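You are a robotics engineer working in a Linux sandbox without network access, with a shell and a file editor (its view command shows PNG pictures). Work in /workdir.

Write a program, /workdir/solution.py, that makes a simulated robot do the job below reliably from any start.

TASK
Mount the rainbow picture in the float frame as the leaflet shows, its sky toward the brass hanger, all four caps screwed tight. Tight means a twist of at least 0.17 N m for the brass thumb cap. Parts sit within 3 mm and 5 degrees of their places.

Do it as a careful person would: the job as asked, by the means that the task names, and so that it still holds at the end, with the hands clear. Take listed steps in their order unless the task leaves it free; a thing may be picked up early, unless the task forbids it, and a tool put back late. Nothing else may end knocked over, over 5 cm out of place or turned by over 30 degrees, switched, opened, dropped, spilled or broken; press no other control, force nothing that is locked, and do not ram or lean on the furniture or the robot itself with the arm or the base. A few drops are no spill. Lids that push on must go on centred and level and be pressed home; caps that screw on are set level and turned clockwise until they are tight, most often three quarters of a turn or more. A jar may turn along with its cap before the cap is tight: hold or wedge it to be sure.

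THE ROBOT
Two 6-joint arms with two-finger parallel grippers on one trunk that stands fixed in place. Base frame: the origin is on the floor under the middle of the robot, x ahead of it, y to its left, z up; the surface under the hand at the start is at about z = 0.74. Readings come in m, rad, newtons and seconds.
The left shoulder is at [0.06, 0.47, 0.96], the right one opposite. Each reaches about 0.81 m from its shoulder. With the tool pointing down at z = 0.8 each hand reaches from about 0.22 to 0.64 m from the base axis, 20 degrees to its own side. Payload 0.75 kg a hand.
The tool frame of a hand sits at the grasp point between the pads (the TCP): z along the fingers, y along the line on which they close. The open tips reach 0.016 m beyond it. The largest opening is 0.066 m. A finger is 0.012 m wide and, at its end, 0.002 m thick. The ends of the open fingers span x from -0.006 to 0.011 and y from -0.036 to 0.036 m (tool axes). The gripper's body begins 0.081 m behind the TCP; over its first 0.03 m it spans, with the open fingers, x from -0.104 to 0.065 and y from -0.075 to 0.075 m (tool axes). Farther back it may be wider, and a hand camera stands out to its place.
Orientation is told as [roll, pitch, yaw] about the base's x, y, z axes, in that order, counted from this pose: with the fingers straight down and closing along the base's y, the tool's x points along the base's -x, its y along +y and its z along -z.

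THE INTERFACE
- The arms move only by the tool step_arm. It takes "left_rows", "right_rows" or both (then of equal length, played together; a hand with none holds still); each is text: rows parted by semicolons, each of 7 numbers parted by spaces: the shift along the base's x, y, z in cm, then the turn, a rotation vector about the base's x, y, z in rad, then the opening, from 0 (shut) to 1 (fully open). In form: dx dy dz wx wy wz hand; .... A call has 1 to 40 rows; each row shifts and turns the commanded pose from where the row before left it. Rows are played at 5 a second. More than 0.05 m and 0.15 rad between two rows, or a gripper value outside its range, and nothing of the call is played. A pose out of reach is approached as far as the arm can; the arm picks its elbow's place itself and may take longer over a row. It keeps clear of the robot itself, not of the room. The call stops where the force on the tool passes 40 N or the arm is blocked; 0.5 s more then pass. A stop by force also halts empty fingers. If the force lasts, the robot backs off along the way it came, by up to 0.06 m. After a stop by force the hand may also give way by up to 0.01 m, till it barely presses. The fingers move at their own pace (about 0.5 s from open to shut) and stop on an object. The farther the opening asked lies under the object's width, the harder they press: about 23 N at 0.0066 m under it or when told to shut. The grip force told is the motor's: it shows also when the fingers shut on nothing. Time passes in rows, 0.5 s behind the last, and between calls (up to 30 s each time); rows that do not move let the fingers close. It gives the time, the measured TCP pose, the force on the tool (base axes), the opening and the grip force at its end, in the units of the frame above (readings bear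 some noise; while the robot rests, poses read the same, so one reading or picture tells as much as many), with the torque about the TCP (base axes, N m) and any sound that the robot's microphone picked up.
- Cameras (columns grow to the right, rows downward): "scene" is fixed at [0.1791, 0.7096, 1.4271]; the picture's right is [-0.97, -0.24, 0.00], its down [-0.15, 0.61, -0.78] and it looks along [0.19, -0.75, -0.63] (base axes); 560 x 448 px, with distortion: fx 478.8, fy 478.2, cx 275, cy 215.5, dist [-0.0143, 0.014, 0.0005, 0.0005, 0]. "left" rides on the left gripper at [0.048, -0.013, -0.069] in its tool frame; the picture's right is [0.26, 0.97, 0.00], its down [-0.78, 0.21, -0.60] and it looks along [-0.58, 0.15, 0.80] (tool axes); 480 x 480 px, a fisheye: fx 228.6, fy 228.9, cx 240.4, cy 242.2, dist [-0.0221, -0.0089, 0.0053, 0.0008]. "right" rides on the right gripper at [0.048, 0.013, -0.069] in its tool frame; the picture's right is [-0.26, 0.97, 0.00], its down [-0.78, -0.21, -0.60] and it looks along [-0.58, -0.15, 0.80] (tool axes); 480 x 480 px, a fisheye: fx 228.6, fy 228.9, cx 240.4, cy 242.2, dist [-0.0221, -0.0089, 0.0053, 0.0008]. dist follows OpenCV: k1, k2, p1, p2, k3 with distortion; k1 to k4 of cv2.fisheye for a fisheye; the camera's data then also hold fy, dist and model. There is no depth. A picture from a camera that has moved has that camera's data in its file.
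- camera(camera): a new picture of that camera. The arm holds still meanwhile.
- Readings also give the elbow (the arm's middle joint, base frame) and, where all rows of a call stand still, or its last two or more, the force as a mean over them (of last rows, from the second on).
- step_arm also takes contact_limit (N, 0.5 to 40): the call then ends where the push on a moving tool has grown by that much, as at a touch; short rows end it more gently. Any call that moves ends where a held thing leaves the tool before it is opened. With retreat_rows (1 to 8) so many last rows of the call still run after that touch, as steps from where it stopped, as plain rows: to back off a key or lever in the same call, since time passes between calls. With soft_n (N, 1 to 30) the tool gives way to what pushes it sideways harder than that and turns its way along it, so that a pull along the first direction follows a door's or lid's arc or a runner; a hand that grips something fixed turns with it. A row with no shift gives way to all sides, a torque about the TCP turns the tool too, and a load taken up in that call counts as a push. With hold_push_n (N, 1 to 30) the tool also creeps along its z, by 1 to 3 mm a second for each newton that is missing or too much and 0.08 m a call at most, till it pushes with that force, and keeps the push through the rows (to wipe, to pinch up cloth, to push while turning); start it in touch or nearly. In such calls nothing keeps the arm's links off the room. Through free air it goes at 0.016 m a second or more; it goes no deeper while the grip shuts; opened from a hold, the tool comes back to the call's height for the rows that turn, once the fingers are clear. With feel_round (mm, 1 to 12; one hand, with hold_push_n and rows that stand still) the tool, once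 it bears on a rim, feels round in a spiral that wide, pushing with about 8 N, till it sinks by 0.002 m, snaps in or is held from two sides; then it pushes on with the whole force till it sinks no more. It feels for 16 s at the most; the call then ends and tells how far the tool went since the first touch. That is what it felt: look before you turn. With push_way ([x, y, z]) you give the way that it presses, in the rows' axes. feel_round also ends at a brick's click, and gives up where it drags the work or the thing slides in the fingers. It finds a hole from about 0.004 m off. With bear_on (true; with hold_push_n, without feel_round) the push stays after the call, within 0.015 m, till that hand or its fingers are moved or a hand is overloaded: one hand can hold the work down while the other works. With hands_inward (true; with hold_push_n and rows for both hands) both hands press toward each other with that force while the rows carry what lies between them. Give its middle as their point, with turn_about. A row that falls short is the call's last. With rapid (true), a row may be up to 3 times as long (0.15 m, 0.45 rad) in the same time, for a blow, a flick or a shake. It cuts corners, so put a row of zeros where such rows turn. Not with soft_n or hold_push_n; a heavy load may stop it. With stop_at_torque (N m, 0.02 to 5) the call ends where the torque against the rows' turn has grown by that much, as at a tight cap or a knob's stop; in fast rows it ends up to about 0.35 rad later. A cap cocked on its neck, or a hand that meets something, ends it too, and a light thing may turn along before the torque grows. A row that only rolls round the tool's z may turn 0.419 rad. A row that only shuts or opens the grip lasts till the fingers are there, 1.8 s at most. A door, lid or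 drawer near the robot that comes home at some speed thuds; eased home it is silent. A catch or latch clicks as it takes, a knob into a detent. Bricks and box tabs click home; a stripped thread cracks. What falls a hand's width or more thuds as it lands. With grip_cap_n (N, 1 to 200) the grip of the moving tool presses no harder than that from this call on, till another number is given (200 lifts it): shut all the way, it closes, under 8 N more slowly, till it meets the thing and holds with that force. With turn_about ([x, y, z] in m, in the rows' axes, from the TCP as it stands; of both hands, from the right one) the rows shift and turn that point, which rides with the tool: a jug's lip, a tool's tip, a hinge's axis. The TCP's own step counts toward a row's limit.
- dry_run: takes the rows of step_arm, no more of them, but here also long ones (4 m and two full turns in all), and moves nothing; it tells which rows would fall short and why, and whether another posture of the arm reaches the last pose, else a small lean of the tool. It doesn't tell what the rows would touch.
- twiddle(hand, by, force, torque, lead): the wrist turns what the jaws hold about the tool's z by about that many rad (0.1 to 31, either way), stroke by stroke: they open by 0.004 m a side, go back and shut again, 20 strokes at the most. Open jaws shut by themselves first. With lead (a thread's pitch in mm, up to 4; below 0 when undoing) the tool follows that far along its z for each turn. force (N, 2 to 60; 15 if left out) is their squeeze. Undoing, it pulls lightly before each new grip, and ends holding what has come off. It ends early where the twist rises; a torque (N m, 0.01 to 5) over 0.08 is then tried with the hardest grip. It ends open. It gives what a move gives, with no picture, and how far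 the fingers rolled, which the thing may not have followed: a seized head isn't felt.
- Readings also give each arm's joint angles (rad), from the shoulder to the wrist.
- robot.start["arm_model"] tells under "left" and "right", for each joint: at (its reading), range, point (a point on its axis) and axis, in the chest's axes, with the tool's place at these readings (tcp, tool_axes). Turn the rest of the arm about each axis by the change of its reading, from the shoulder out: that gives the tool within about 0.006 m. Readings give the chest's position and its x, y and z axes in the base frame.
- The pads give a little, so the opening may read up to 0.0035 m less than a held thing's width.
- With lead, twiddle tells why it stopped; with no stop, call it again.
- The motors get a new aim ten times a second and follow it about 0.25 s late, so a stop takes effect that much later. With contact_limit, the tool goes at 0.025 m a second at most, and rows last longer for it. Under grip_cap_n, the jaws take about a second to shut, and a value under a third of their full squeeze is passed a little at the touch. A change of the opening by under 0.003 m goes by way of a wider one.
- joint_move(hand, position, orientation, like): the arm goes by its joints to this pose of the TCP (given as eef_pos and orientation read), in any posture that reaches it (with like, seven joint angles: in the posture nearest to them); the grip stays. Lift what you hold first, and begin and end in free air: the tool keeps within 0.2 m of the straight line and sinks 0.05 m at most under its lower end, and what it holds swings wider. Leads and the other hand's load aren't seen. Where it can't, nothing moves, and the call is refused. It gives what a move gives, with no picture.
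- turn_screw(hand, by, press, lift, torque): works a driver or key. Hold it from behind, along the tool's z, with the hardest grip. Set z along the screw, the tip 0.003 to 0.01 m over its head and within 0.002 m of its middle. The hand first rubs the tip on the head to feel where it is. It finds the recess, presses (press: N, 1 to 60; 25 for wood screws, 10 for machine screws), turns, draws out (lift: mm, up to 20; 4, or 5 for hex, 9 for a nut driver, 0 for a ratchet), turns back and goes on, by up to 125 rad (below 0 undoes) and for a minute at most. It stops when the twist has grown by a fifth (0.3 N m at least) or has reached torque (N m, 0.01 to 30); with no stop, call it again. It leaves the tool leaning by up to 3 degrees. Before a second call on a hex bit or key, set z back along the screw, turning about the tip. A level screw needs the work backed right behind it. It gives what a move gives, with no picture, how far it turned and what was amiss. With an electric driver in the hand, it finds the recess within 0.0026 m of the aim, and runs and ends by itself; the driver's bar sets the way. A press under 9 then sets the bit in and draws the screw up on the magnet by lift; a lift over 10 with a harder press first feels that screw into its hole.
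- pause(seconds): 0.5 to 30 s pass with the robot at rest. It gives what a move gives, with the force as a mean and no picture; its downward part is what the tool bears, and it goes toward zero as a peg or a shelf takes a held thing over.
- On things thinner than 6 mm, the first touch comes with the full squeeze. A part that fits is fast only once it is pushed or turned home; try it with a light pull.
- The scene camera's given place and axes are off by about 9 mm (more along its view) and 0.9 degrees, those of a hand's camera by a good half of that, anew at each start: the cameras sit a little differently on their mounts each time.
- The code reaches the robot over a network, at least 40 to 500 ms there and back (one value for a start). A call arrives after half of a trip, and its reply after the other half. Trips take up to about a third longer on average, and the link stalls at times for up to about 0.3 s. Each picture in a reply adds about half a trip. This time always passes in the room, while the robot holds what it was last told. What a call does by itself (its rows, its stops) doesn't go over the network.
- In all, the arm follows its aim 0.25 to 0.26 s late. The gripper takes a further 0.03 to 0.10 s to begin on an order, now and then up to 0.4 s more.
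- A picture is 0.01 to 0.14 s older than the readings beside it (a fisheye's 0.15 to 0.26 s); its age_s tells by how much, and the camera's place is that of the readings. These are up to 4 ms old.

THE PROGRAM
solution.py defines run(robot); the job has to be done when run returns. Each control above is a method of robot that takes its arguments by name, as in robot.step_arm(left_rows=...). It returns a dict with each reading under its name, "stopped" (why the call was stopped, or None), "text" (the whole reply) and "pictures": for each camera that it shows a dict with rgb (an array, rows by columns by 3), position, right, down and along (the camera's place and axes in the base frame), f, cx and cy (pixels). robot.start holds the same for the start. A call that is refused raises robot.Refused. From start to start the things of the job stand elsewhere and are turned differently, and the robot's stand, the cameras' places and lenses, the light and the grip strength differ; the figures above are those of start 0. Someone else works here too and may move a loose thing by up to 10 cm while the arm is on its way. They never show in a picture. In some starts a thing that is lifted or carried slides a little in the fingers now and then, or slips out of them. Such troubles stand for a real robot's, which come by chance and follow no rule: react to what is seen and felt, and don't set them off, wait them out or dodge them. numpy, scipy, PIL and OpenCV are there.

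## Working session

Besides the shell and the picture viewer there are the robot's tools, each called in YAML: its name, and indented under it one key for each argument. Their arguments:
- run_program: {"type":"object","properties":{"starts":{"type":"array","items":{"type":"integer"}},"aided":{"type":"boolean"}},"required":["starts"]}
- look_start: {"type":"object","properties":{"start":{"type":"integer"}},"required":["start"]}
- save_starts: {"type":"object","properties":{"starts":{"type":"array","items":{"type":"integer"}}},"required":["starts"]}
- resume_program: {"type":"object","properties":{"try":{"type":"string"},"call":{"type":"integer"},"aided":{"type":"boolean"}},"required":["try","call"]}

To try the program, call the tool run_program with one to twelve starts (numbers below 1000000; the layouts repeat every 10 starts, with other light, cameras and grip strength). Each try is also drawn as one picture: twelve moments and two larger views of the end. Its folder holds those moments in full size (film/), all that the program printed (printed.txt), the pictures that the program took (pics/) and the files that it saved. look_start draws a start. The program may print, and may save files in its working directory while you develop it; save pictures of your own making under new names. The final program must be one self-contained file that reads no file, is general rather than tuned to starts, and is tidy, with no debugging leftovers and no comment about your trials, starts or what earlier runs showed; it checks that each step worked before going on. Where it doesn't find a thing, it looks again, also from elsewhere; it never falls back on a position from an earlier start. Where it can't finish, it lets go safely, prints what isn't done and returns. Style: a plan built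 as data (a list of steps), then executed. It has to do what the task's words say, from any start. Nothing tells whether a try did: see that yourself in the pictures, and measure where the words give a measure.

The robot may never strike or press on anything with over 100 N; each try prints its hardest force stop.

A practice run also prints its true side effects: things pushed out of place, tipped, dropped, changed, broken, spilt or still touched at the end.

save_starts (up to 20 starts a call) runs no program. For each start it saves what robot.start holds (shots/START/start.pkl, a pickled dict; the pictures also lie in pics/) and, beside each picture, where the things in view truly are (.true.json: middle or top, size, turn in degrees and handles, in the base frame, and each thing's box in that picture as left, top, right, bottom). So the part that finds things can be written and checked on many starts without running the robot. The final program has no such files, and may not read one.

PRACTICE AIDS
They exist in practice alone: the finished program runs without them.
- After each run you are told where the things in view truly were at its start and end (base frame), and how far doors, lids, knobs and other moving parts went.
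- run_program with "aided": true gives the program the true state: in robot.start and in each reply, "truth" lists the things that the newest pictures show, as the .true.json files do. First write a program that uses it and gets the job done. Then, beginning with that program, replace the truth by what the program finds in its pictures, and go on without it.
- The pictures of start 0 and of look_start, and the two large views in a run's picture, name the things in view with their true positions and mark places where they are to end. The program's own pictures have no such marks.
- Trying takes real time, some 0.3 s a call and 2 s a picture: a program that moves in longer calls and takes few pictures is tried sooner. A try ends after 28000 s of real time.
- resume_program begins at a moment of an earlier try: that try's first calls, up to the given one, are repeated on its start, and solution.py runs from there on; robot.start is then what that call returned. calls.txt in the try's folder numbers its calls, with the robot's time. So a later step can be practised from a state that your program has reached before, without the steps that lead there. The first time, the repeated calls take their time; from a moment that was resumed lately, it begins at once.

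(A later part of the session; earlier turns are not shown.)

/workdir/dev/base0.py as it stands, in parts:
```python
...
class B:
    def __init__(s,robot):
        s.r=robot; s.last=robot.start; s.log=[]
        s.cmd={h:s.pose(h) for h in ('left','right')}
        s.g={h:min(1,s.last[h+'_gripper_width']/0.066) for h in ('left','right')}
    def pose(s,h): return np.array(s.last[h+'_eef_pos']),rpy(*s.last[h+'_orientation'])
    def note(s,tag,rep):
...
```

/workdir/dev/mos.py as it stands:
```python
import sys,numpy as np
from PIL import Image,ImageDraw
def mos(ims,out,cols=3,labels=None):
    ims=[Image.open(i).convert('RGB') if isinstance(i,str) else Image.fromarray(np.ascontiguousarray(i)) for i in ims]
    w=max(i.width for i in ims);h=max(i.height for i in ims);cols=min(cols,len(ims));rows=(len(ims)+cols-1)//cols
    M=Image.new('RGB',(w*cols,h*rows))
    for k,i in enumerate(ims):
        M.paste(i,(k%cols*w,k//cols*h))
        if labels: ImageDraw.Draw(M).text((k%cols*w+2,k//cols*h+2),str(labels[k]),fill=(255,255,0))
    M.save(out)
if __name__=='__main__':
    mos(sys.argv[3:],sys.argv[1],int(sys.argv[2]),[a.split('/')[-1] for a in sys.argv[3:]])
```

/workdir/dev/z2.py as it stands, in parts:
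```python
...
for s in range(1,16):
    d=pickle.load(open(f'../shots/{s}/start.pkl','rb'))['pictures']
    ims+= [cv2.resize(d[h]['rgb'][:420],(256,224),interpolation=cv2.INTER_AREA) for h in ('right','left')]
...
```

```bash
cd /workdir; mkdir -p src; cat > src/00_head.py <<'E'
"""Mounts the rainbow picture in the float frame: picture, four spacers, pane, four caps.

The arms' readings are too rough for 1 mm fits, so every hand picture is placed by the edges of
the board and the frame, and every part is steered by what the pictures show.
"""
import itertools

import cv2
import numpy as np
from scipy import ndimage
from scipy.spatial.transform import Rotation

E
cat > src/10_geom.py <<'E'

# ---------------------------------------------------------------- poses and kinematics

X, Y, Z = np.eye(3)
HANDS = ("left", "right")
SIDE = {"left": -1.0, "right": 1.0}
DOWN = np.diag([-1.0, 1.0, -1.0])
UPPER_ARM, ARM_BEND, FOREARM, HAND_LENGTH = 0.30585, 0.19595, 0.3, 0.1998


def turn(vector):
    """The rotation matrix of a rotation vector."""
    return cv2.Rodrigues(np.asarray(vector, float))[0]


def turn_vector(matrix):
    return Rotation.from_matrix(matrix).as_rotvec()


def unit(v):
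    return v / (np.linalg.norm(v, axis=-1, keepdims=True) + 1e-12)


def wrap(angle):
    return (angle + np.pi) % (2 * np.pi) - np.pi


def heading(angle):
    return np.array([np.cos(angle), np.sin(angle), 0.0])


def bearing(v):
    return np.arctan2(v[1], v[0])


def pose(place=(0, 0, 0), axes=None):
    T = np.eye(4)
    T[:3, 3] = place
    if axes is not None:
        T[:3, :3] = axes
    return T


def inverse(T):
    return pose(-T[:3, :3].T @ T[:3, 3], T[:3, :3].T)


def carry(T, points):
    return np.asarray(points, float) @ T[:3, :3].T + T[:3, 3]


def shifted(T, shift):
    return pose(T[:3, 3] + shift, T[:3, :3])


def nudged(T, step):
    """T shifted by step[:3] and turned about its own origin by step[3:]."""
    return pose(T[:3, 3] + step[:3], turn(step[3:]) @ T[:3, :3])


def gap(A, B):
    """The step that nudges A into B."""
    return np.r_[B[:3, 3] - A[:3, 3], turn_vector(B[:3, :3] @ A[:3, :3].T)]


def shoulder(hand):
    return np.array([0.06, -0.47 * SIDE[hand], 0.96])


def chain(hand, q):
    """The tool's pose, and each joint's axis and a point on it."""
    s, root = SIDE[hand], shoulder(hand)
    waist = turn(Z * s * q[0])
    elbow = root + waist @ turn(Y * (q[1] + ARM_BEND))[:, 2] * UPPER_ARM
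    fore = waist @ turn(Y * (q[1] + q[2]))
    wrist = elbow + fore[:, 2] * FOREARM
    rolled = fore @ turn(Z * s * q[3])
    tool = rolled @ turn(Y * q[4]) @ turn(Z * s * q[5])
    axes = np.array([s * Z, waist[:, 1], waist[:, 1], s * fore[:, 2], rolled[:, 1], s * tool[:, 2]])
    points = np.array([root, root, elbow, wrist, wrist, wrist])
    return pose(wrist + tool[:, 2] * HAND_LENGTH, tool), axes, points


def forward(hand, q):
    return chain(hand, q)[0]


def jacobian(hand, q):
    T, axes, points = chain(hand, q)
    return np.vstack([np.cross(axes, T[:3, 3] - points).T, axes.T])


def backward(hand, T, near=None):
    """The joint angles for a tool pose (of the two wrist postures the one next to near), or None."""
    s = SIDE[hand]
    w = T[:3, 3] - T[:3, 2] * HAND_LENGTH - shoulder(hand)
    cosine = (w @ w - UPPER_ARM ** 2 - FOREARM ** 2) / (2 * UPPER_ARM * FOREARM)
    if cosine > 1.01:
        return None
    bend, swing = np.arccos(np.clip(cosine, -1, 1)), bearing(w)
    lean = np.arctan2(np.hypot(w[0], w[1]), w[2])
    lean -= np.arctan2(FOREARM * np.sin(bend), UPPER_ARM + FOREARM * np.cos(bend))
    M = (turn(Z * swing) @ turn(Y * (lean + bend))).T @ T[:3, :3]
    q = np.array([s * swing, lean - ARM_BEND, bend + ARM_BEND, s * np.arctan2(M[1, 2], M[0, 2]),
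                  np.arccos(np.clip(M[2, 2], -1, 1)), s * np.arctan2(M[2, 1], -M[2, 0])])
    if near is not None:
        flipped = np.r_[q[:3], wrap(q[3] + np.pi), -q[4], wrap(q[5] + np.pi)]
        if np.abs(flipped - near).sum() < np.abs(q - near).sum():
            return flipped
    return q

E
cat > src/20_fit.py <<'E'

# ---------------------------------------------------------------- pictures and edge fitting

STEP, RIDGE, ANY = range(3)
WARM, LIGHT, DARK = (1.0, 0.0, -1.0), (0.3, 0.5, 0.2), (-0.3, -0.5, -0.2)
WHITE, GEMS, GREEN = (0.0, 0.0, 1.0), (-0.8, -0.2, 0.0), (-2.5, 2.0, 0.3)
IMAGE_RADIUS = 236


class Rigid:
    """Something with a pose T. The columns of slack are the ways it may be off, one sigma each."""

    def __init__(self, T):
        self.T = T
        self.slack = np.zeros((6, 0))

    @property
    def place(self):
        return self.T[:3, 3]


def slack(shift=(0, 0, 0), spin=(0, 0, 0)):
    sigmas = np.r_[np.broadcast_to(shift, 3), np.broadcast_to(spin, 3)].astype(float)
    return np.diag(sigmas)[:, sigmas > 0]


class View(Rigid):
    """One fisheye picture and the pose of the camera that took it."""

    def __init__(self, picture):
        u, _, vt = np.linalg.svd(np.column_stack([picture[k] for k in ("right", "down", "along")]))
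        super().__init__(pose(picture["position"], u @ vt))
        self.rgb = np.asarray(picture["rgb"], np.float32)
        self.focal = np.array([picture["f"], picture["fy"]])
        self.centre = np.array([picture["cx"], picture["cy"]])
        self.lens = np.r_[np.array(picture["dist"])[3::-1], 1.0]
        rows, columns = np.indices(self.rgb.shape[:2])
        height, width = rows.shape
        inside = np.hypot(columns - width / 2, rows - height / 2) < IMAGE_RADIUS
        self.free = inside & (np.minimum(rows, columns) > 3) & (rows < height - 4) & (columns < width - 4)

    def project(self, points):
        c = (np.asarray(points, float) - self.place) @ self.T[:3, :3]
        r = np.hypot(c[..., 0], c[..., 1]) + 1e-12
        angle = np.minimum(np.arctan2(r, c[..., 2]), 1.9)
        return c[..., :2] * (angle * np.polyval(self.lens, angle ** 2) / r)[..., None] * self.focal + self.centre

    def rays(self, pixels):
        x = (np.asarray(pixels, float) - self.centre) / self.focal
        angle = radius = np.linalg.norm(x, axis=-1, keepdims=True) + 1e-12
        for _ in range(5):
            angle = radius / np.polyval(self.lens, angle ** 2)
        return np.concatenate([x * np.sin(angle) / radius, np.cos(angle)], -1) @ self.T[:3, :3].T

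    def colours(self, pixels):
        """The colours at an array of pixels (rows by columns by 2)."""
        return cv2.remap(self.rgb, pixels.astype(np.float32), None, cv2.INTER_LINEAR)

    def shows(self, pixels):
        at = np.clip(np.rint(pixels), 0, np.array(self.free.shape[::-1]) - 1).astype(int)
        return self.free[at[..., 1], at[..., 0]]

    def cover(self, corners, margin):
        """Marks what the convex solid with these corners hides."""
        share = np.linspace(0, 1, 5)[:, None, None, None]
        pixels = self.project((corners[:, None] * share + corners[None] * (1 - share)).reshape(-1, 3))
        outline = cv2.convexHull(np.rint(pixels).astype(np.int32))
        mask = np.zeros(self.free.shape, np.uint8)
        cv2.fillConvexPoly(mask, outline, 1)
        cv2.polylines(mask, [outline], True, 1, 2 * margin)
        self.free = self.free & (mask == 0)


def marks(points, along, outward, tint=LIGHT, kind=STEP, weight=1.0):
    """Edge samples, one a row. Inside a STEP edge, or on a RIDGE, the colour has more of the tint."""
    count = len(points)
    columns = [np.broadcast_to(c, (count, 3)) for c in (points, along, outward, tint)]
    return np.hstack(columns + [np.full((count, 1), kind), np.full((count, 1), weight)])


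def line_marks(a, b, outward, spacing, **style):
    a, b = np.asarray(a, float), np.asarray(b, float)
    count = max(2, int(np.linalg.norm(b - a) / spacing))
    return marks(a + (b - a) * ((np.arange(count) + 0.5) / count)[:, None], unit(b - a), outward, **style)


def ring_marks(centre, radius, count, **style):
    angles = np.arange(count) * 2 * np.pi / count
    outward = np.column_stack([np.cos(angles), np.sin(angles), np.zeros(count)])
    return marks(np.asarray(centre) + radius * outward, np.cross(Z, outward), outward, **style)


def find_edges(view, pixels, normals, tints, kinds, reach):
    """For each sample, the offsets (pixels) and strengths (0 to 1) of the three best edges across it."""
    steps = np.arange(-reach - 4, reach + 4.01, 0.5)
    raw = view.colours(pixels[:, None] + normals[:, None] * steps[:, None])
    answers = []
    for colours in (np.log(raw + 12.0), raw):
        slope = ndimage.gaussian_filter1d(colours, 1.7, axis=1, order=1)
        crest = ndimage.gaussian_filter1d(colours, 3.2, axis=1, order=2)
        answers.append(np.choose(kinds[:, None], [-6.0 * np.einsum("nsc,nc->ns", slope, tints),
                                                  -24.0 * np.einsum("nsc,nc->ns", crest, tints),
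                                                  3.0 * np.linalg.norm(slope, axis=2)]))
    contrast, answer = answers
    before, here, after = answer[:, :-2], answer[:, 1:-1], answer[:, 2:]
    peaks = (here > before) & (here >= after) & (here > 0) & (np.abs(steps[1:-1]) <= reach)
    strength = np.where(peaks, np.maximum(contrast[:, 1:-1], 0), 0)
    offsets = steps[1:-1] + 0.25 * (before - after) / np.minimum(before - 2 * here + after, -1e-6)
    best = np.argsort(-strength, axis=1)[:, :3]
    strength, offsets = np.take_along_axis(strength, best, 1), np.take_along_axis(offsets, best, 1)
    strength = strength ** 2 / (strength ** 2 + 0.12 ** 2) * np.sqrt(strength / (strength[:, :1] + 1e-9))
    return np.where(strength > 0, offsets, 0), strength


def visible_marks(view, body, solids):
    """The body's edge samples that this view can show, with their places, pixels and pixel normals."""
    rows = body.marks(carry(inverse(body.T), view.place))
    points = carry(body.T, rows[:, :3])
    pixels = view.project(points)
    keep = view.shows(pixels)
    for solid in solids:
        if solid is not body:
            keep &= ~solid.hides(view.place, points)
    rows, points, pixels = rows[keep], points[keep], pixels[keep]
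    along, outward = (view.project(points + 1e-4 * rows[:, k:k + 3] @ body.T[:3, :3].T) - pixels for k in (3, 6))
    normals = unit(along[:, ::-1] * (1, -1))
    normals *= np.where((normals * outward).sum(1) < 0, -1, 1)[:, None]
    return rows, points, pixels, normals


class Fit:
    """Moves views and bodies, each within its slack, till the bodies' edges lie on those in the pictures."""

    def __init__(self, views, bodies, solids=(), reaches=(10, 5, 3), guesses=0):
        self.views, self.bodies, self.solids = views, bodies, solids
        movers = [m for m in (*views, *bodies) if m.slack.shape[1]]
        ends = np.cumsum([0] + [m.slack.shape[1] for m in movers])
        self.span = {m: slice(a, b) for m, a, b in zip(movers, ends, ends[1:])}
        self.state = np.zeros(ends[-1])
        self.information = np.eye(ends[-1])
        self.counts = {}
        origins = [m.T for m in movers]
        for reach in reaches:
            if not self.measure(reach):
                break
            self.solve(reach, guesses if reach == reaches[0] else 0)
            for mover, origin in zip(movers, origins):
                mover.T = nudged(origin, mover.slack @ self.state[self.span[mover]])

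    def measure(self, reach):
        blocks, self.owners = [], []
        for view, body in itertools.product(self.views, self.bodies):
            rows, points, pixels, normals = visible_marks(view, body, self.solids)
            if not len(rows):
                continue
            pull = np.stack([((view.project(points + 1e-5 * e) - pixels) * normals).sum(1) for e in (X, Y, Z)], 1) * 1e5
            slopes = np.zeros((len(rows), len(self.state)))
            for mover, sign in ((body, 1), (view, -1)):
                if mover in self.span:
                    slopes[:, self.span[mover]] = sign * np.hstack([pull, np.cross(points - mover.place, pull)]) @ mover.slack
            found = find_edges(view, pixels, normals, rows[:, 9:12], rows[:, 12].astype(int), reach)
            blocks.append((slopes, *found, rows[:, 13]))
            self.owners.append((view, body, len(rows)))
        if blocks:
            self.slopes, self.offsets, self.strengths, self.weights = map(np.concatenate, zip(*blocks))
        return bool(blocks)

    def match(self, step, blur):
        misses = self.offsets - (self.slopes @ step)[:, None]
        return self.strengths * np.exp(-0.5 * (misses / blur) ** 2)

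    def merit(self, step, blur):
        agreement = np.log1p(self.match(step, blur).sum(1) / 0.15)
        return 0.25 * self.weights @ agreement - 0.5 * np.sum((self.state + step) ** 2)

    def settle(self, step, blurs):
        for blur in blurs:
            match = self.match(step, blur)
            shares = match / (match.sum(1, keepdims=True) + 0.15) * (0.25 * self.weights / blur ** 2)[:, None]
            information = self.slopes.T @ (self.slopes * shares.sum(1)[:, None]) + np.eye(len(step))
            step = np.linalg.solve(information, self.slopes.T @ (shares * self.offsets).sum(1) - self.state)
        return self.merit(step, blurs[-1]), step, information

    def solve(self, reach, guesses):
        blurs = np.geomspace(reach / 2.5, max(0.6, reach / 9), 9)
        tries = [self.settle(np.zeros(len(self.state)), blurs)]
        if guesses:
            steps = np.random.default_rng(0).normal(size=(guesses, len(self.state)))
            steps = sorted(steps, key=lambda step: -self.merit(step, blurs[4]))[:max(3, guesses // 25)]
            tries += [self.settle(step, blurs[3:]) for step in steps]
        self.score, step, self.information = max(tries, key=lambda t: t[0])
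        agreement = self.match(step, 1.0).max(1)
        self.state = self.state + step
        pieces = np.split(agreement, np.cumsum([count for *_, count in self.owners])[:-1])
        self.counts = {(view, body): (piece.sum(), count) for (view, body, count), piece in zip(self.owners, pieces)}

    def tally(self, thing):
        """How many edge samples of this body or view were found, and how many were looked for."""
        return np.sum([(0, 0)] + [count for pair, count in self.counts.items() if thing in pair], axis=0)

    def support(self, thing):
        found, sought = self.tally(thing)
        return found / (sought + 3)

    def spread(self, mover):
        """The covariance of the mover's pose after the fit."""
        span = self.span[mover]
        return mover.slack @ np.linalg.inv(self.information)[span, span] @ mover.slack.T

E
cat > dev/fing.py <<'E'
exec(open('../src/00_head.py').read()+open('../src/10_geom.py').read()+open('../src/20_fit.py').read())
import pickle,glob
from mos import mos
np.set_printoptions(suppress=True,linewidth=200,precision=2)
def readT(rep,h): return pose(rep[h+'_eef_pos'],Rotation.from_euler('xyz',rep[h+'_orientation']).as_matrix()@DOWN)
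S=np.array([.0035,-.0035,-.014,.001,.012,.02,0.])
def edges(S,w):
    out=[]
    for s in (1,-1):
        y=w/2+S[6]
        a,b=np.array([S[0],s*y,.016]),np.array([S[1],s*y,.016])
        out.append(marks(np.linspace(a,b,8)[2:-2],X,(0,-s,1),DARK,weight=2))
        c=np.array([S[2],s*y,-.03]); out.append(marks(np.linspace(b,c,14)[1:-1],unit(c-b),(-1,-s,0),DARK))
        a=a+[0,s*S[3],0]; c=np.array([S[4],s*(y+S[5]),-.016]); out.append(marks(np.linspace(a,c,14)[1:-1],unit(c-a),(1,s,0),DARK))
    return np.vstack(out)
class F(Rigid):
    def marks(s,eye): return edges(S,s.w)
groups=[]
for s in range(20):
    d=pickle.load(open(f'../shots/{s}/start.pkl','rb'))
    for h in HANDS:
        v=View(d['pictures'][h]); v.T=inverse(readT(d,h))@v.T; v.w=d[h+'_gripper_width']; g=[v]
        if s==0: print(h,v.T[:3].round(4).tolist())
        for f in glob.glob(f'../runs/005_start{s}/log.pkl'):
            for e in [e for e in pickle.load(open(f,'rb'))['log'] if e['tag']=='cam' and e['h']==h][4:12]:
                u=View(e['pic']); u.T=v.T; u.w=e['rep'][h+'_gripper_width']; g.append(u)
        groups.append([g,v.T.copy(),np.zeros(6)])
L=slack(.003,.005)
for it,reach in enumerate((30,25,20,12,8,5,3,3,3)):
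    n=len(S)+6*len(groups); H=np.eye(n); b=np.zeros(n); H[:7,:7]*=1/.01**2; res=[]
    for gi,(g,T0,z) in enumerate(groups):
        sl=slice(7+6*gi,13+6*gi); b[sl]-=z
        for v in g:
            v.T=nudged(T0,L@z); f=F(np.eye(4)); f.w=v.w
            rows,P,uv,nn=visible_marks(v,f,()); assert len(rows)==56
            o,st=find_edges(v,uv,nn,rows[:,9:12],rows[:,12].astype(int),reach); o=o[:,0]; w=st[:,0]/(1+(o/(reach/4))**2)/(reach/6)**2
            pull=np.stack([((v.project(P+1e-5*e)-uv)*nn).sum(1) for e in (X,Y,Z)],1)*1e5
            J=np.zeros((len(o),n)); J[:,sl]=-np.hstack([pull,np.cross(P-v.place,pull)])@L
            for k in range(7): J[:,k]=((edges(S+1e-5*np.eye(7)[k],v.w)[:,:3]-P)*pull).sum(1)*1e5
            H+=J.T@(J*w[:,None]); b+=J.T@(w*o); res.append(o)
    d=np.linalg.solve(H,b); S=S+d[:7]
    for gi,g in enumerate(groups): g[2]=g[2]+d[7+6*gi:13+6*gi]
    print(S*1e3,np.median(np.abs(res)))
print(np.median(res,0)); Zs=np.array([L@g[2] for g in groups])*1e3; print(Zs[::2].mean(0),Zs[1::2].mean(0),Zs.std(0),np.abs(Zs).max(0)); print(np.sqrt(np.diag(np.linalg.inv(H)))[:7]*1e3)
ims=[]
for v in groups[0][0][:4:2]+groups[1][0][3:4]:
    im=np.clip(255*(v.rgb/255)**.55,0,255).astype(np.uint8)
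    for p in v.project(edges(S,v.w)[:,:3]): cv2.circle(im,tuple(np.rint(p).astype(int)),1,(255,0,0),-1)
    ims.append(im)
mos(ims,'a.png',3)
pickle.dump({(i//2,HANDS[i%2]):g[0][0].T for i,g in enumerate(groups)},open('mounts.pkl','wb'))
E
cd dev; rm a.png; python3 fing.py
```

```text
left [[0.2551, -0.7757, -0.5772, 0.0476], [0.9669, 0.204, 0.1533, -0.0132], [-0.0011, -0.5972, 0.8021, -0.0685]]
right [[-0.2564, -0.7752, -0.5774, 0.0467], [0.9666, -0.2064, -0.152, 0.0122], [-0.0013, -0.5971, 0.8022, -0.0697]]
[  6.75  -4.16 -12.15  -2.63  12.75  11.78   1.13] 6.310498292461214
[  7.1   -4.37 -12.14  -2.28  13.58  11.52   1.4 ] 1.7713707137817551
[  6.96  -4.48 -12.19  -1.98  13.72  11.19   1.49] 0.6463594241230001
[  6.69  -4.7  -12.41  -1.9   13.58  10.88   1.6 ] 0.4883644299503711
[  6.51  -4.84 -12.49  -1.68  13.54  10.62   1.64] 0.36852537968943777
[  6.35  -4.93 -12.56  -1.44  13.54  10.32   1.66] 0.3047692682902535
[  6.21  -4.99 -12.62  -1.19  13.53  10.14   1.67] 0.25906040113694395
[  6.16  -5.02 -12.65  -1.13  13.54  10.04   1.68] 0.22187675081370922
[  6.14  -5.04 -12.66  -1.11  13.54   9.98   1.69] 0.21404644590088506
[ 0.1   0.1   0.09  0.15  0.18  0.2   0.11  0.07  0.   -0.03 -0.08 -0.14 -0.23 -0.27 -0.42 -0.36 -0.27  0.05  0.04  0.04  0.06  0.06  0.   -0.   -0.03 -0.01 -0.03 -0.03  0.03  0.04  0.06  0.12  0.19
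  0.06  0.09  0.05  0.03 -0.04 -0.06 -0.15 -0.16 -0.37 -0.28 -0.28 -0.28  0.04  0.1   0.08  0.05  0.03  0.03  0.01 -0.   -0.03 -0.03 -0.07]
[ 0.94  1.24 -6.21 14.2   0.12  2.48] [ -0.94  -2.23  -2.44 -16.62  -1.34  -3.44] [ 3.86  3.18  6.24 16.7   5.88  6.24] [ 9.69  7.59 18.84 32.56 18.48 16.44]
[0.48 0.48 0.48 0.13 0.48 0.12 0.03]
```

View /workdir/dev/a.png

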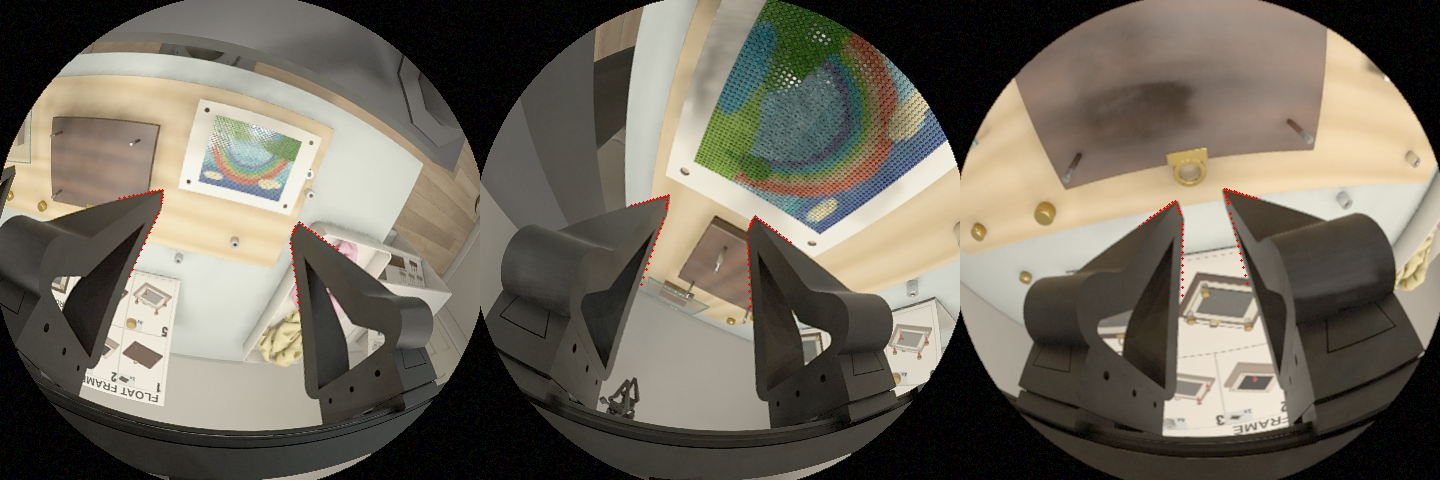

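```bash
cd /workdir/dev; python3 - <<'E'
s=open('fing.py').read()
s=s.replace("S=np.array([.0035,-.0035,-.014,.001,.012,.02,0.])","""S=np.array([.006,-.005,-.0126,.0,.0135,.011,0.,.003])
MT={}
for h in HANDS:
  for f in glob.glob('../runs/005_start*/log.pkl'):
    A=np.array([inverse(readT(e['rep'],h))@View(e['pic']).T for e in pickle.load(open(f,'rb'))['log'] if e['tag']=='cam' and e['h']==h]); MT[h]=A.mean(0); print(h,A.mean(0)[:3,3]*1e3,A.std(0)[:3,3]*1e3,turn_vector(MT[h][:3,:3]).round(4).tolist())
""").replace("c=np.array([S[2],s*y,-.03])","c=np.array([S[2],s*(y+S[7]),-.03])").replace(":7,:7",":8,:8").replace("7+6*gi,13+6*gi","8+6*gi,14+6*gi").replace("7+6*gi:13+6*gi","8+6*gi:14+6*gi").replace("range(7)","range(8)").replace("eye(7)","eye(8)").replace("d[:7]","d[:8]").replace("))[:7]","))[:8]").replace("v.T=inverse(readT(d,h))@v.T","v.T=MT[h]").replace("if s==0: print","if 0: print").replace("(30,25,20,12,8,5,3,3,3)","(30,25,20,12,8,5,3,3,3,2,2,2)").replace("    print(S*1e3","    if it>9: print(S*1e3")
open('fing.py','w').write(s)
E
python3 fing.py
```

```text
left [ 48.1  -12.7  -68.72] [0.24 0.31 0.24] [-0.5436, -0.4188, 1.2642]
left [ 47.6  -12.83 -68.44] [0.41 0.65 0.57] [-0.5438, -0.4184, 1.2645]
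left [ 47.51 -12.72 -68.46] [0.32 0.35 0.33] [-0.545, -0.4175, 1.2649]
right [ 48.39  12.7  -69.69] [0.28 0.52 0.41] [-0.4488, -0.5825, 1.759]
right [ 47.05  12.78 -69.81] [0.42 0.64 0.41] [-0.4487, -0.5821, 1.7596]
right [ 47.51  11.91 -69.67] [0.8  0.48 0.4 ] [-0.4495, -0.5829, 1.7593]
[  7.26  -2.41 -18.93   2.07  13.74  15.82   0.03   4.56] 0.10891785360102281
[  7.26  -2.4  -18.93   2.07  13.74  15.83   0.03   4.56] 0.10788832694102363
[-0.05 -0.04 -0.01  0.01  0.05  0.05  0.   -0.03 -0.05 -0.02 -0.04 -0.01 -0.04 -0.02  0.    0.02  0.   -0.   -0.01 -0.02  0.01  0.01  0.   -0.02  0.   -0.03  0.01  0.01 -0.03 -0.02  0.01  0.02 -0.
  0.02 -0.02 -0.01  0.    0.03 -0.02 -0.    0.01 -0.01  0.02  0.02  0.    0.   -0.01  0.02 -0.    0.02 -0.   -0.01 -0.01  0.01  0.03  0.  ]
[ 0.7  -0.35 -2.21 -2.13  0.18 -3.53] [-0.7   0.03  2.18  1.44 -0.25  0.64] [3.75 2.99 5.8  4.44 4.36 6.12] [ 7.22  6.25 15.41  9.73  9.64 16.56]
[0.48 0.48 0.48 0.08 0.47 0.1  0.02 0.04]
```

```bash
cd /workdir
cat > build.sh <<'E'
#!/bin/sh
cd /workdir; cat src/[0-9]*.py "$@" > solution.py
E
chmod +x build.sh
cat > dev/lib.py <<'E'
import glob,pickle,json,sys,time
for _f in sorted(glob.glob('/workdir/src/[0-9]*.py')): exec(compile(open(_f).read(),_f,'exec'))
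from mos import mos
np.set_printoptions(suppress=True,linewidth=200,precision=2)
def readT(rep,h): return pose(rep[h+'_eef_pos'],Rotation.from_euler('xyz',rep[h+'_orientation']).as_matrix()@DOWN)
def overlay(v,bodies,solids=(),S=1,mask=False):
    im=v.rgb.astype(np.uint8).copy()
    if mask: im[~v.free]=im[~v.free]//2+np.array([0,0,40],np.uint8)
    if S!=1: im=cv2.resize(im,None,fx=S,fy=S,interpolation=cv2.INTER_CUBIC)
    for b in bodies:
        for p in visible_marks(v,b,solids)[2]: cv2.circle(im,tuple(np.rint((p+.5)*S-.5).astype(int)),1,(255,0,255),-1)
    return im
def crop(im,c,r):
    x,y=np.clip(np.rint(c).astype(int),0,im.shape[0]-1); return cv2.copyMakeBorder(im,r,r,r,r,0)[y:y+2*r,x:x+2*r]
E
cat > dev/geo.py <<'E'
from lib import *
MOUNT={'left':pose([.0476,-.0127,-.069],turn([-.544,-.418,1.2645])),'right':pose([.0476,.0127,-.069],turn([-.449,-.5825,1.7593]))}
G=dict(bx=.16,by=.4,bz=.749,fc=.01,fx=.09,fy=.115,fz=.761,px=.075,py=.1,pz=.777,gx=.054,gy=.072,gz=.7775,hx=.06,hy=.085,hr=.0045,ax=.075,ay=.1,az=.775,sx=.06,sy=.085,sr=.003,sz=.798,st=.002,ar=.0045)
def box(c,half,z0,z1,eye,tint,sp,**k):
    out=[]
    for n,t in ((X,Y),(-X,Y),(Y,X),(-Y,X)):
        m=c+n*np.r_[half,0]; z=z0 if (eye-m)@n>0 else z1; e=t*np.r_[half,0]*.97
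        out.append(line_marks(m-e+Z*z,m+e+Z*z,n,sp,tint=tint,**k))
    return np.vstack(out)
CORN=np.array([[1,1,0],[1,-1,0],[-1,1,0],[-1,-1,0.]])
def groups(G,eye):
    g=type('g',(),G); P=np.array([-.06,.27,0]);A=np.array([-.06,-.27,0]); F=X*g.fc
    o={}
    o['board']=box(0*X,(g.bx,g.by),.74,g.bz,eye,WARM,.012)
    o['back']=box(F,(g.fx,g.fy),g.bz,g.fz,eye,DARK,.008)
    o['panel']=box(P,(g.px,g.py),g.pz,g.pz,eye,WHITE,.008)
    o['gems']=box(P,(g.gx,g.gy),g.gz,g.gz,eye,GEMS,.008)
    o['holes']=np.vstack([ring_marks(P+c*(g.hx,g.hy,0)+Z*g.pz,g.hr,8,tint=(0,0,-1)) for c in CORN])
    o['pane']=box(A,(g.ax,g.ay),g.az,g.az,eye,GREEN,.008,kind=RIDGE)
    o['aholes']=np.vstack([ring_marks(A+c*(g.hx,g.hy,0)+Z*.777,g.ar,8,tint=(3,-2,-1),weight=.3) for c in CORN])
    s=[];t=[]
    for c in CORN:
        m=F+c*(g.sx,g.sy,0); n=unit(np.cross(Z,eye-m))
        for k in (1,-1): s.append(line_marks(m+k*n*g.sr+Z*.764,m+k*n*g.sr+Z*.796,k*n,.005,kind=ANY))
        t.append(ring_marks(m+Z*g.sz,g.st,8,tint=WHITE))
    o['stud']=np.vstack(s); o['top']=np.vstack(t)
    return o
class W(Rigid):
    def __init__(s,T,n): super().__init__(T); s.n=n
    def marks(s,eye): return groups(G,eye)[s.n]
class Sol(Rigid):
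    def __init__(s,T,half): super().__init__(T); s.half=half
    def hides(s,eye,P):
        e=carry(inverse(s.T),eye); p=carry(inverse(s.T),P); t=e[2]/(e[2]-p[:,2]); h=e+(p-e)*t[:,None]
        return (p[:,2]<-.0125)&(np.abs(h[:,:2])<s.half).all(1)
FING=np.array([[-2.4,0,16],[7.3,0,16],[-2.4,2,16],[7.3,2,16],[13.7,16,-16],[-14,16,-16],[-28,7,-55],[20,7,-55],[20,30,-55],[-28,30,-55]])*1e-3
BULGE=np.array([[x,y,z] for x in(-22,19) for y,z in((16,-16),(30,-18),(36,-28),(36,-60),(8,-60))])*1e-3
RAIL=np.array([[x,y,z] for x in(-.104,.02) for y in(-.075,.075) for z in(-.066,-.08)])
mounts=pickle.load(open('mounts.pkl','rb'))
def load(s):
    D=pickle.load(open(f'../runs/005_start{s}/log.pkl','rb')); B=np.array([t['centre'] for t in D['start']['truth'] if 'board' in t['name']][0])*(1,1,0)
    vs=[]
    for e in D['log']:
        if e['tag']!='cam':continue
        v=View(e['pic']); v.h=h=e['h']; v.e=e; v.read=v.T@inverse(MOUNT[h]); v.M=mounts[s,h]; v.T=v.M; w=e['rep'][h+'_gripper_width']; v.start=s
        for k in(1,-1):
            for sh in (FING,BULGE): v.cover((sh+Y*w/2)*(1,k,1),4)
        v.free[400:]=False
        v.T=v.read@v.M; v.B=pose(B); v.sol=[Sol(pose(B+[-.06,.27,.777]),(.077,.102)),Sol(pose(B+[.01,0,.761]),(.09,.115))]; vs.append(v)
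    return vs
if __name__=='__main__':
  V=[]
  for s in (0,5,9):
    vs=load(s); t0=time.time()
    for v in vs:
        bs=[W(v.B,n) for n in('board','back','panel','gems','pane')]
        v.slack=slack(.007,.045); f=Fit([v],bs,v.sol,(40,12,5,3),300); v.sup=f.support(v)
    print(s,time.time()-t0,np.array([v.sup for v in vs]).round(1)); V+=vs
  pickle.dump([v.T for v in V],open('Ts.pkl','wb'))
  o=sorted(V,key=lambda v:v.sup)
  mos([overlay(v,[W(v.B,n) for n in groups(G,Z)],v.sol,mask=True) for v in o[:4]+[o[20],o[60]]],'a.png',3)
E
cd dev; rm a.png; python3 geo.py
```

```text
0 6.429283380508423 [0.7 0.7 0.7 0.7 0.8 0.6 0.6 0.8 0.7 0.6 0.7 0.7 0.7 0.7 0.7 0.7 0.6 0.8 0.8 0.6 0.8 0.7 0.7 0.6 0.6 0.6 0.7 0.7 0.6 0.8 0.8 0.8 0.8 0.8 0.8 0.8 0.8 0.8 0.8 0.9 0.9 0.9 0.9 0.8 0.9 0.8 0.8 0.8 0.8
 0.8 0.8 0.8 0.8 0.8 0.8 0.9 0.9 0.8 0.7 0.8 0.9 0.9 0.9 0.9 0.9 0.8 0.8 0.8 0.8 0.8 0.8 0.7 0.7 0.7 0.7 0.7]
5 6.122165679931641 [0.8 0.8 0.8 0.8 0.8 0.6 0.7 0.8 0.8 0.6 0.8 0.6 0.7 0.6 0.7 0.7 0.8 0.7 0.6 0.8 0.8 0.6 0.7 0.7 0.7 0.7 0.7 0.8 0.7 0.7 0.8 0.7 0.5 0.7 0.7 0.7 0.7 0.7 0.8 0.8 0.8 0.8 0.8 0.7 0.7 0.7 0.8 0.8 0.8
 0.8 0.8 0.8 0.8 0.8 0.8 0.8 0.8 0.8 0.8 0.8 0.8 0.9 0.9 0.9 0.8 0.7 0.8 0.8 0.8 0.8 0.8 0.8 0.8 0.8 0.8 0.8]
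9 5.456542253494263 [0.7 0.7 0.7 0.7 0.7 0.6 0.6 0.7 0.5 0.6 0.6 0.6 0.5 0.5 0.5 0.5 0.7 0.6 0.5 0.7 0.8 0.8 0.8 0.8 0.8 0.8 0.8 0.7 0.6 0.7 0.7 0.6 0.6 0.7 0.7 0.7 0.6 0.6 0.8 0.8 0.8 0.8 0.8 0.7 0.7 0.8 0.7 0.7 0.8
 0.8 0.8 0.8 0.8 0.8 0.7 0.7 0.7 0.8 0.8 0.8 0.7 0.7 0.7 0.8 0.8]
```

View /workdir/dev/a.png

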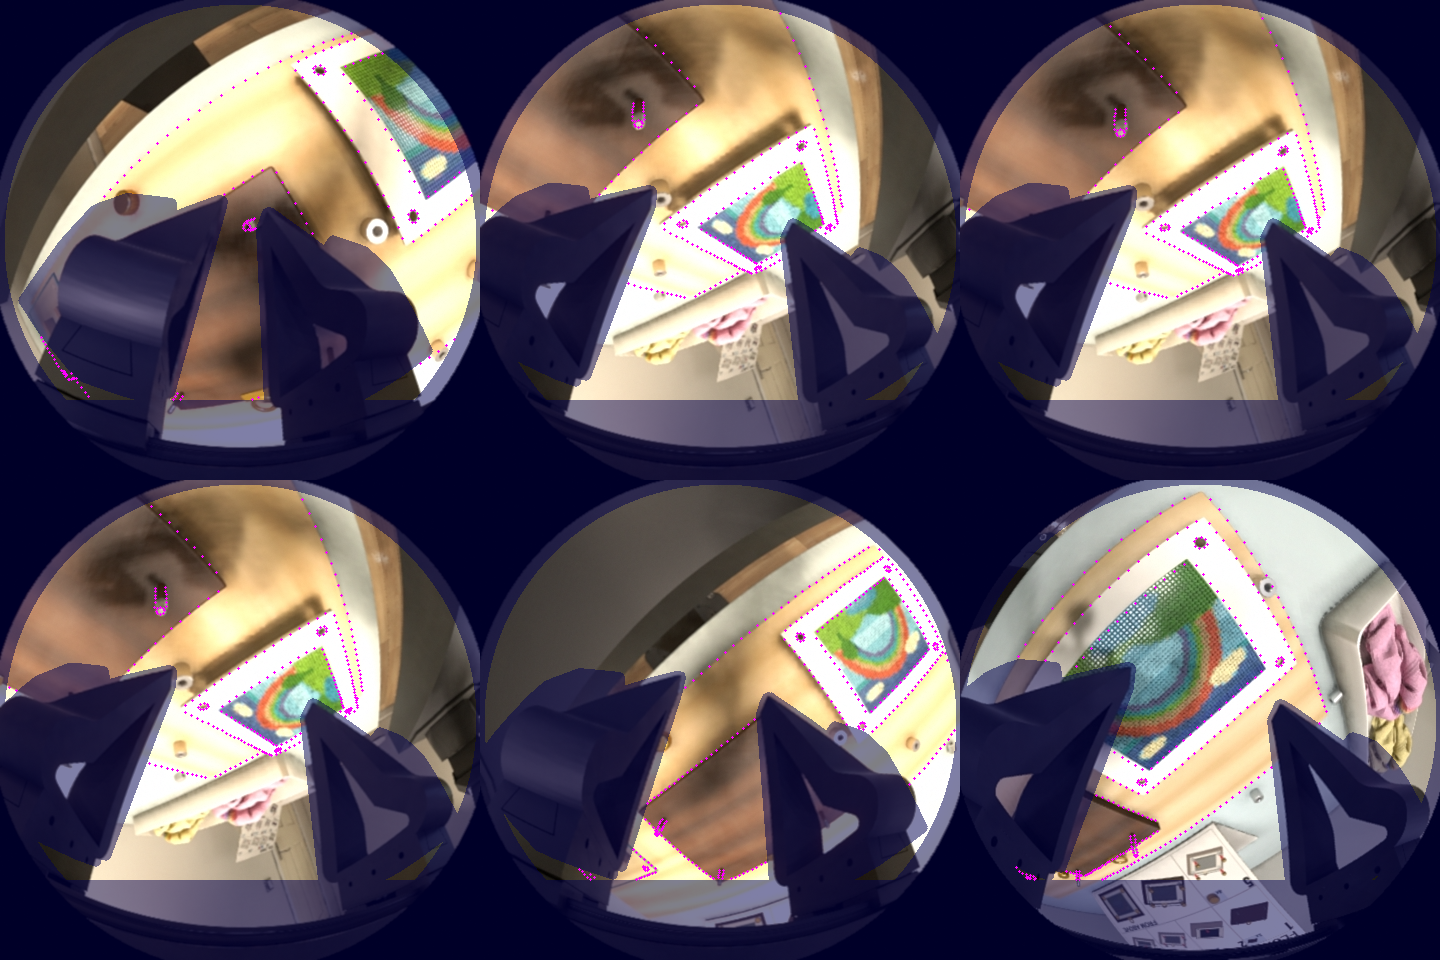

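```bash
cd /workdir/dev; cat > geo2.py <<'E'
from geo import *
V=load(0)+load(5)+load(9)
for v,T in zip(V,pickle.load(open('Ts.pkl','rb'))): v.T=T
keys=[k for k in G if k not in('bz',)]
def ba(V,G,its):
  G0=dict(G); sig=np.array([.0002 if k in('bx','by','px','py','fy') else .003 for k in keys])
  for reach in its:
    H=np.diag(1/sig**2); b=np.array([G0[k]-G[k] for k in keys])/sig**2; back=[]; R={}
    for v in V:
        eye=carry(inverse(v.B),v.place); g=groups(G,eye); names=np.concatenate([[n]*len(r) for n,r in g.items()]); allr=np.vstack(list(g.values()))
        D=np.stack([(np.vstack(list(groups({**G,k:G[k]+1e-7},eye).values()))[:,:3]-allr[:,:3])*1e7 for k in keys],-1)
        w=Rigid(v.B); w.marks=lambda e:np.c_[allr,np.arange(len(allr))]
        rows,P,uv,nn=visible_marks(v,w,v.sol); idx=rows[:,-1].astype(int)
        o,st=find_edges(v,uv,nn,rows[:,9:12],rows[:,12].astype(int),reach); o=o[:,0]; wt=st[:,0]/(1+(o/(reach/4))**2)*rows[:,13]
        pull=np.stack([((v.project(P+1e-5*e)-uv)*nn).sum(1) for e in (X,Y,Z)],1)*1e5
        wt*=~(np.isin(names[idx],('stud','top','holes','aholes'))&(np.linalg.norm(P-v.place,axis=1)>.16))
        Jc=-np.hstack([pull,np.cross(P-v.place,pull)]); Jg=np.einsum('ni,nik->nk',pull,D[idx])
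        A=np.linalg.inv(Jc.T@(Jc*wt[:,None])+np.diag([1e5]*3+[1e3]*3)); Bm=Jg.T@(Jc*wt[:,None]); bc=Jc.T@(wt*o)
        H+=Jg.T@(Jg*wt[:,None])-Bm@A@Bm.T; b+=Jg.T@(wt*o)-Bm@A@bc; back.append((A,Bm,bc))
        for n in g: R.setdefault(n,[]).append(o[(names[idx]==n)&(wt>.1)])
    d=np.linalg.solve(H,b)
    for k,x in zip(keys,d): G[k]+=x
    for v,(A,Bm,bc) in zip(V,back): v.T=nudged(v.T,A@(bc-Bm.T@d)); v.cov=A
  print(' '.join('%s %.1f'%(k,G[k]*1e3) for k in keys)); return R
R=ba(V,G,(4,3,3,2,2)); print({n:round(float(np.median(np.abs(np.concatenate(r)))),2) for n,r in R.items()})
pickle.dump([dict(T=v.T,read=v.read,M=v.M,h=v.h,start=v.start,q=v.e['q'],s=v.e['s'],cov=v.cov,eef=readT(v.e['rep'],v.h),jq=np.delete(v.e['rep'][v.h+'_joint angles'],2)) for v in V],open('loc.pkl','wb'))
for s,h in((0,'left'),(0,'right'),(9,'left'),(5,'right')): ba([v for v in V if v.start==s and v.h==h],dict(G),(2,2))
E
time python3 geo2.py
```

```text
bx 159.3 by 399.4 fc 10.0 fx 89.8 fy 114.5 fz 762.2 px 75.1 py 100.1 pz 776.7 gx 55.7 gy 69.7 gz 777.3 hx 60.1 hy 85.0 hr 3.9 ax 74.5 ay 99.6 az 775.2 sx 60.0 sy 84.8 sr 2.8 sz 798.9 st 2.1 ar 3.8
{'board': 0.1, 'back': 0.13, 'panel': 0.16, 'gems': 0.2, 'holes': 0.17, 'pane': 0.13, 'aholes': 0.22, 'stud': 0.23, 'top': 0.23}
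bx 159.3 by 399.3 fc 9.8 fx 89.6 fy 114.2 fz 762.7 px 74.9 py 100.0 pz 776.8 gx 55.9 gy 69.9 gz 777.3 hx 60.0 hy 84.9 hr 4.0 ax 74.0 ay 98.9 az 775.1 sx 60.2 sy 84.5 sr 2.7 sz 799.3 st 2.0 ar 3.8
bx 159.3 by 399.3 fc 10.0 fx 90.0 fy 114.7 fz 762.0 px 75.2 py 100.3 pz 776.9 gx 55.5 gy 69.8 gz 777.6 hx 60.0 hy 85.1 hr 3.9 ax 74.5 ay 99.7 az 775.0 sx 60.1 sy 84.7 sr 2.8 sz 798.8 st 2.0 ar 4.1
bx 159.5 by 399.5 fc 9.9 fx 89.6 fy 114.5 fz 762.2 px 75.3 py 100.3 pz 776.7 gx 55.4 gy 69.4 gz 777.2 hx 59.8 hy 84.8 hr 3.8 ax 74.1 ay 98.7 az 775.2 sx 59.9 sy 84.8 sr 2.8 sz 799.3 st 2.1 ar 3.8
bx 159.4 by 399.5 fc 10.0 fx 89.9 fy 114.6 fz 762.1 px 75.4 py 100.2 pz 776.3 gx 55.3 gy 69.6 gz 777.4 hx 59.8 hy 84.9 hr 3.9 ax 74.4 ay 99.6 az 775.5 sx 59.9 sy 84.6 sr 2.7 sz 798.9 st 2.1 ar 3.7
real	1m15.976s
user	1m14.812s
sys	0m1.032s
```

```bash
cd /workdir
cd dev; cat > arm.py <<'E'
from lib import *
L=pickle.load(open('loc.pkl','rb'))
def grav(h,q):
    T,ax,pt=chain(h,q); w=pt[3]; e=pt[2]; s=pt[0]
    ms=[(0.8,(s+e)/2+.2*(e-s),2),(0.75,(e+w)/2,4),(0.7,w+T[:3,2]*.09-T[:3,0]*.008,6)]
    return np.array([sum(np.cross(p-pt[j],-9.81*m*Z)@ax[j] for m,p,n in ms if j<n) for j in range(6)])
def feats(e,which):
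    h=e['h']; q=backward(h,e['read'],e['q']); J=jacobian(h,q); R=e['read'][:3,:3]; p=e['read'][:3,3]-[.45,-.05,.8]
    B=np.eye(6); B[:3,3:]=np.cross(np.eye(3),p).T; Tl=np.kron(np.eye(2),R)
    F=dict(base=(B,[.003]*3+[.002]*3),off=(J,[.02]*6),tool=(Tl,[.005]*3+[.05]*3),grav=(J*grav(h,q),[.01,.01,.01,.05,.05,.05]),lash=(J*e['s'],[.01]*6),sg=(J*np.tanh(grav(h,q)/.03),[.01]*6),
      sin=(np.hstack([J*np.sin(q),J*np.cos(q)]),[.01]*12),wrot=(np.eye(6)[:,3:],[.05]*3),roff=(J*np.r_[0,0,0,1,1,1][:,None],[.03]*6))
    return np.hstack([F[w][0] for w in which]),np.concatenate([F[w][1] for w in which])
def fit(E,which,show=False):
    y=np.array([gap(e['read'],e['T']@inverse(e['M'])) for e in E]); A=np.array([feats(e,which)[0] for e in E]); sig=feats(E[0],which)[1]
    W=1/np.r_[[.0005]*3,[.002]*3]; a=(A*W[:,None]).reshape(-1,len(sig)); x=np.linalg.solve(a.T@a+np.diag(1/sig**2),a.T@(y*W).ravel()); r=y-A@x
    return y,x,r
if __name__=='__main__':
 for s in (0,5,9):
  for h in HANDS:
    E=[e for e in L if e['start']==s and e['h']==h]
    y,x,r=fit(E,['base']); print(s,h,'mean',(y.mean(0)*1e3).round(1),'sd',(y.std(0)*1e3).round(1))
    for w in (['base','off'],['base','off','tool'],['base','off','tool','grav'],['base','off','tool','grav','lash'],['base','off','tool','grav','sg'],['base','off','tool','grav','sg','lash','sin']):
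        y,x,r=fit(E,w)
        if s==0 or len(w)>4: print('   ',w[2:],(r.std(0)*1e3).round(1))
E
python3 arm.py
```

```text
0 left mean [ 1.3  7.6  0.4 20.1 34.6 30.6] sd [ 1.4  2.2  2.  10.6 14.6 12.5]
    [] [0.7 0.5 0.6 1.9 5.2 3.1]
    ['tool'] [0.5 0.4 0.4 2.1 3.7 2.9]
    ['tool', 'grav'] [0.5 0.4 0.4 2.  3.8 2.7]
    ['tool', 'grav', 'lash'] [0.5 0.4 0.4 2.  3.7 2.7]
    ['tool', 'grav', 'sg'] [0.5 0.4 0.4 2.  3.8 2.7]
    ['tool', 'grav', 'sg', 'lash', 'sin'] [0.5 0.4 0.4 2.  3.6 2.3]
0 right mean [ -0.5  -3.1  -0.3 -15.4  12.5 -37.8] sd [ 0.9  1.5  0.9  7.8 15.   5.4]
    [] [0.4 0.7 0.4 1.5 2.2 1.1]
    ['tool'] [0.3 0.5 0.4 1.4 1.7 1.1]
    ['tool', 'grav'] [0.3 0.5 0.3 1.4 1.6 1. ]
    ['tool', 'grav', 'lash'] [0.3 0.5 0.3 1.4 1.6 1. ]
    ['tool', 'grav', 'sg'] [0.3 0.5 0.3 1.3 1.6 1. ]
    ['tool', 'grav', 'sg', 'lash', 'sin'] [0.2 0.5 0.3 1.2 1.5 0.9]
5 left mean [ -5.2 -13.2   1.7   5.4 -80.  -42.3] sd [ 3.7  4.3  3.7 23.8 11.8 22.1]
    ['tool', 'grav', 'lash'] [1.4 0.6 0.9 3.6 4.2 2.8]
    ['tool', 'grav', 'sg'] [1.4 0.6 1.  3.7 4.  2.8]
    ['tool', 'grav', 'sg', 'lash', 'sin'] [1.1 0.6 0.7 3.3 3.6 2.8]
5 right mean [  0.3  -3.7   0.9 -11.5  30.7  29.8] sd [ 1.2  2.2  2.2 22.7  7.1  9. ]
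    ['tool', 'grav', 'lash'] [0.3 0.3 0.3 1.2 1.9 1. ]
    ['tool', 'grav', 'sg'] [0.3 0.3 0.3 1.2 1.9 1.1]
    ['tool', 'grav', 'sg', 'lash', 'sin'] [0.3 0.3 0.3 1.1 1.4 1.1]
9 left mean [ -0.6   0.4   1.7 -13.   14.2  28.5] sd [0.8 0.7 0.9 3.7 5.6 3.6]
    ['tool', 'grav', 'lash'] [0.4 0.4 0.4 1.4 2.4 1.5]
    ['tool', 'grav', 'sg'] [0.4 0.4 0.4 1.4 2.4 1.5]
    ['tool', 'grav', 'sg', 'lash', 'sin'] [0.4 0.4 0.4 1.4 2.2 1.2]
9 right mean [ -0.3   4.   -0.  -17.  -16.7  81.9] sd [ 1.5  2.   1.3 11.5 18.3  7.5]
    ['tool', 'grav', 'lash'] [0.5 0.5 0.7 2.2 2.3 1.5]
    ['tool', 'grav', 'sg'] [0.4 0.6 0.8 2.2 2.4 1.5]
    ['tool', 'grav', 'sg', 'lash', 'sin'] [0.4 0.5 0.6 2.  2.3 1.2]
```

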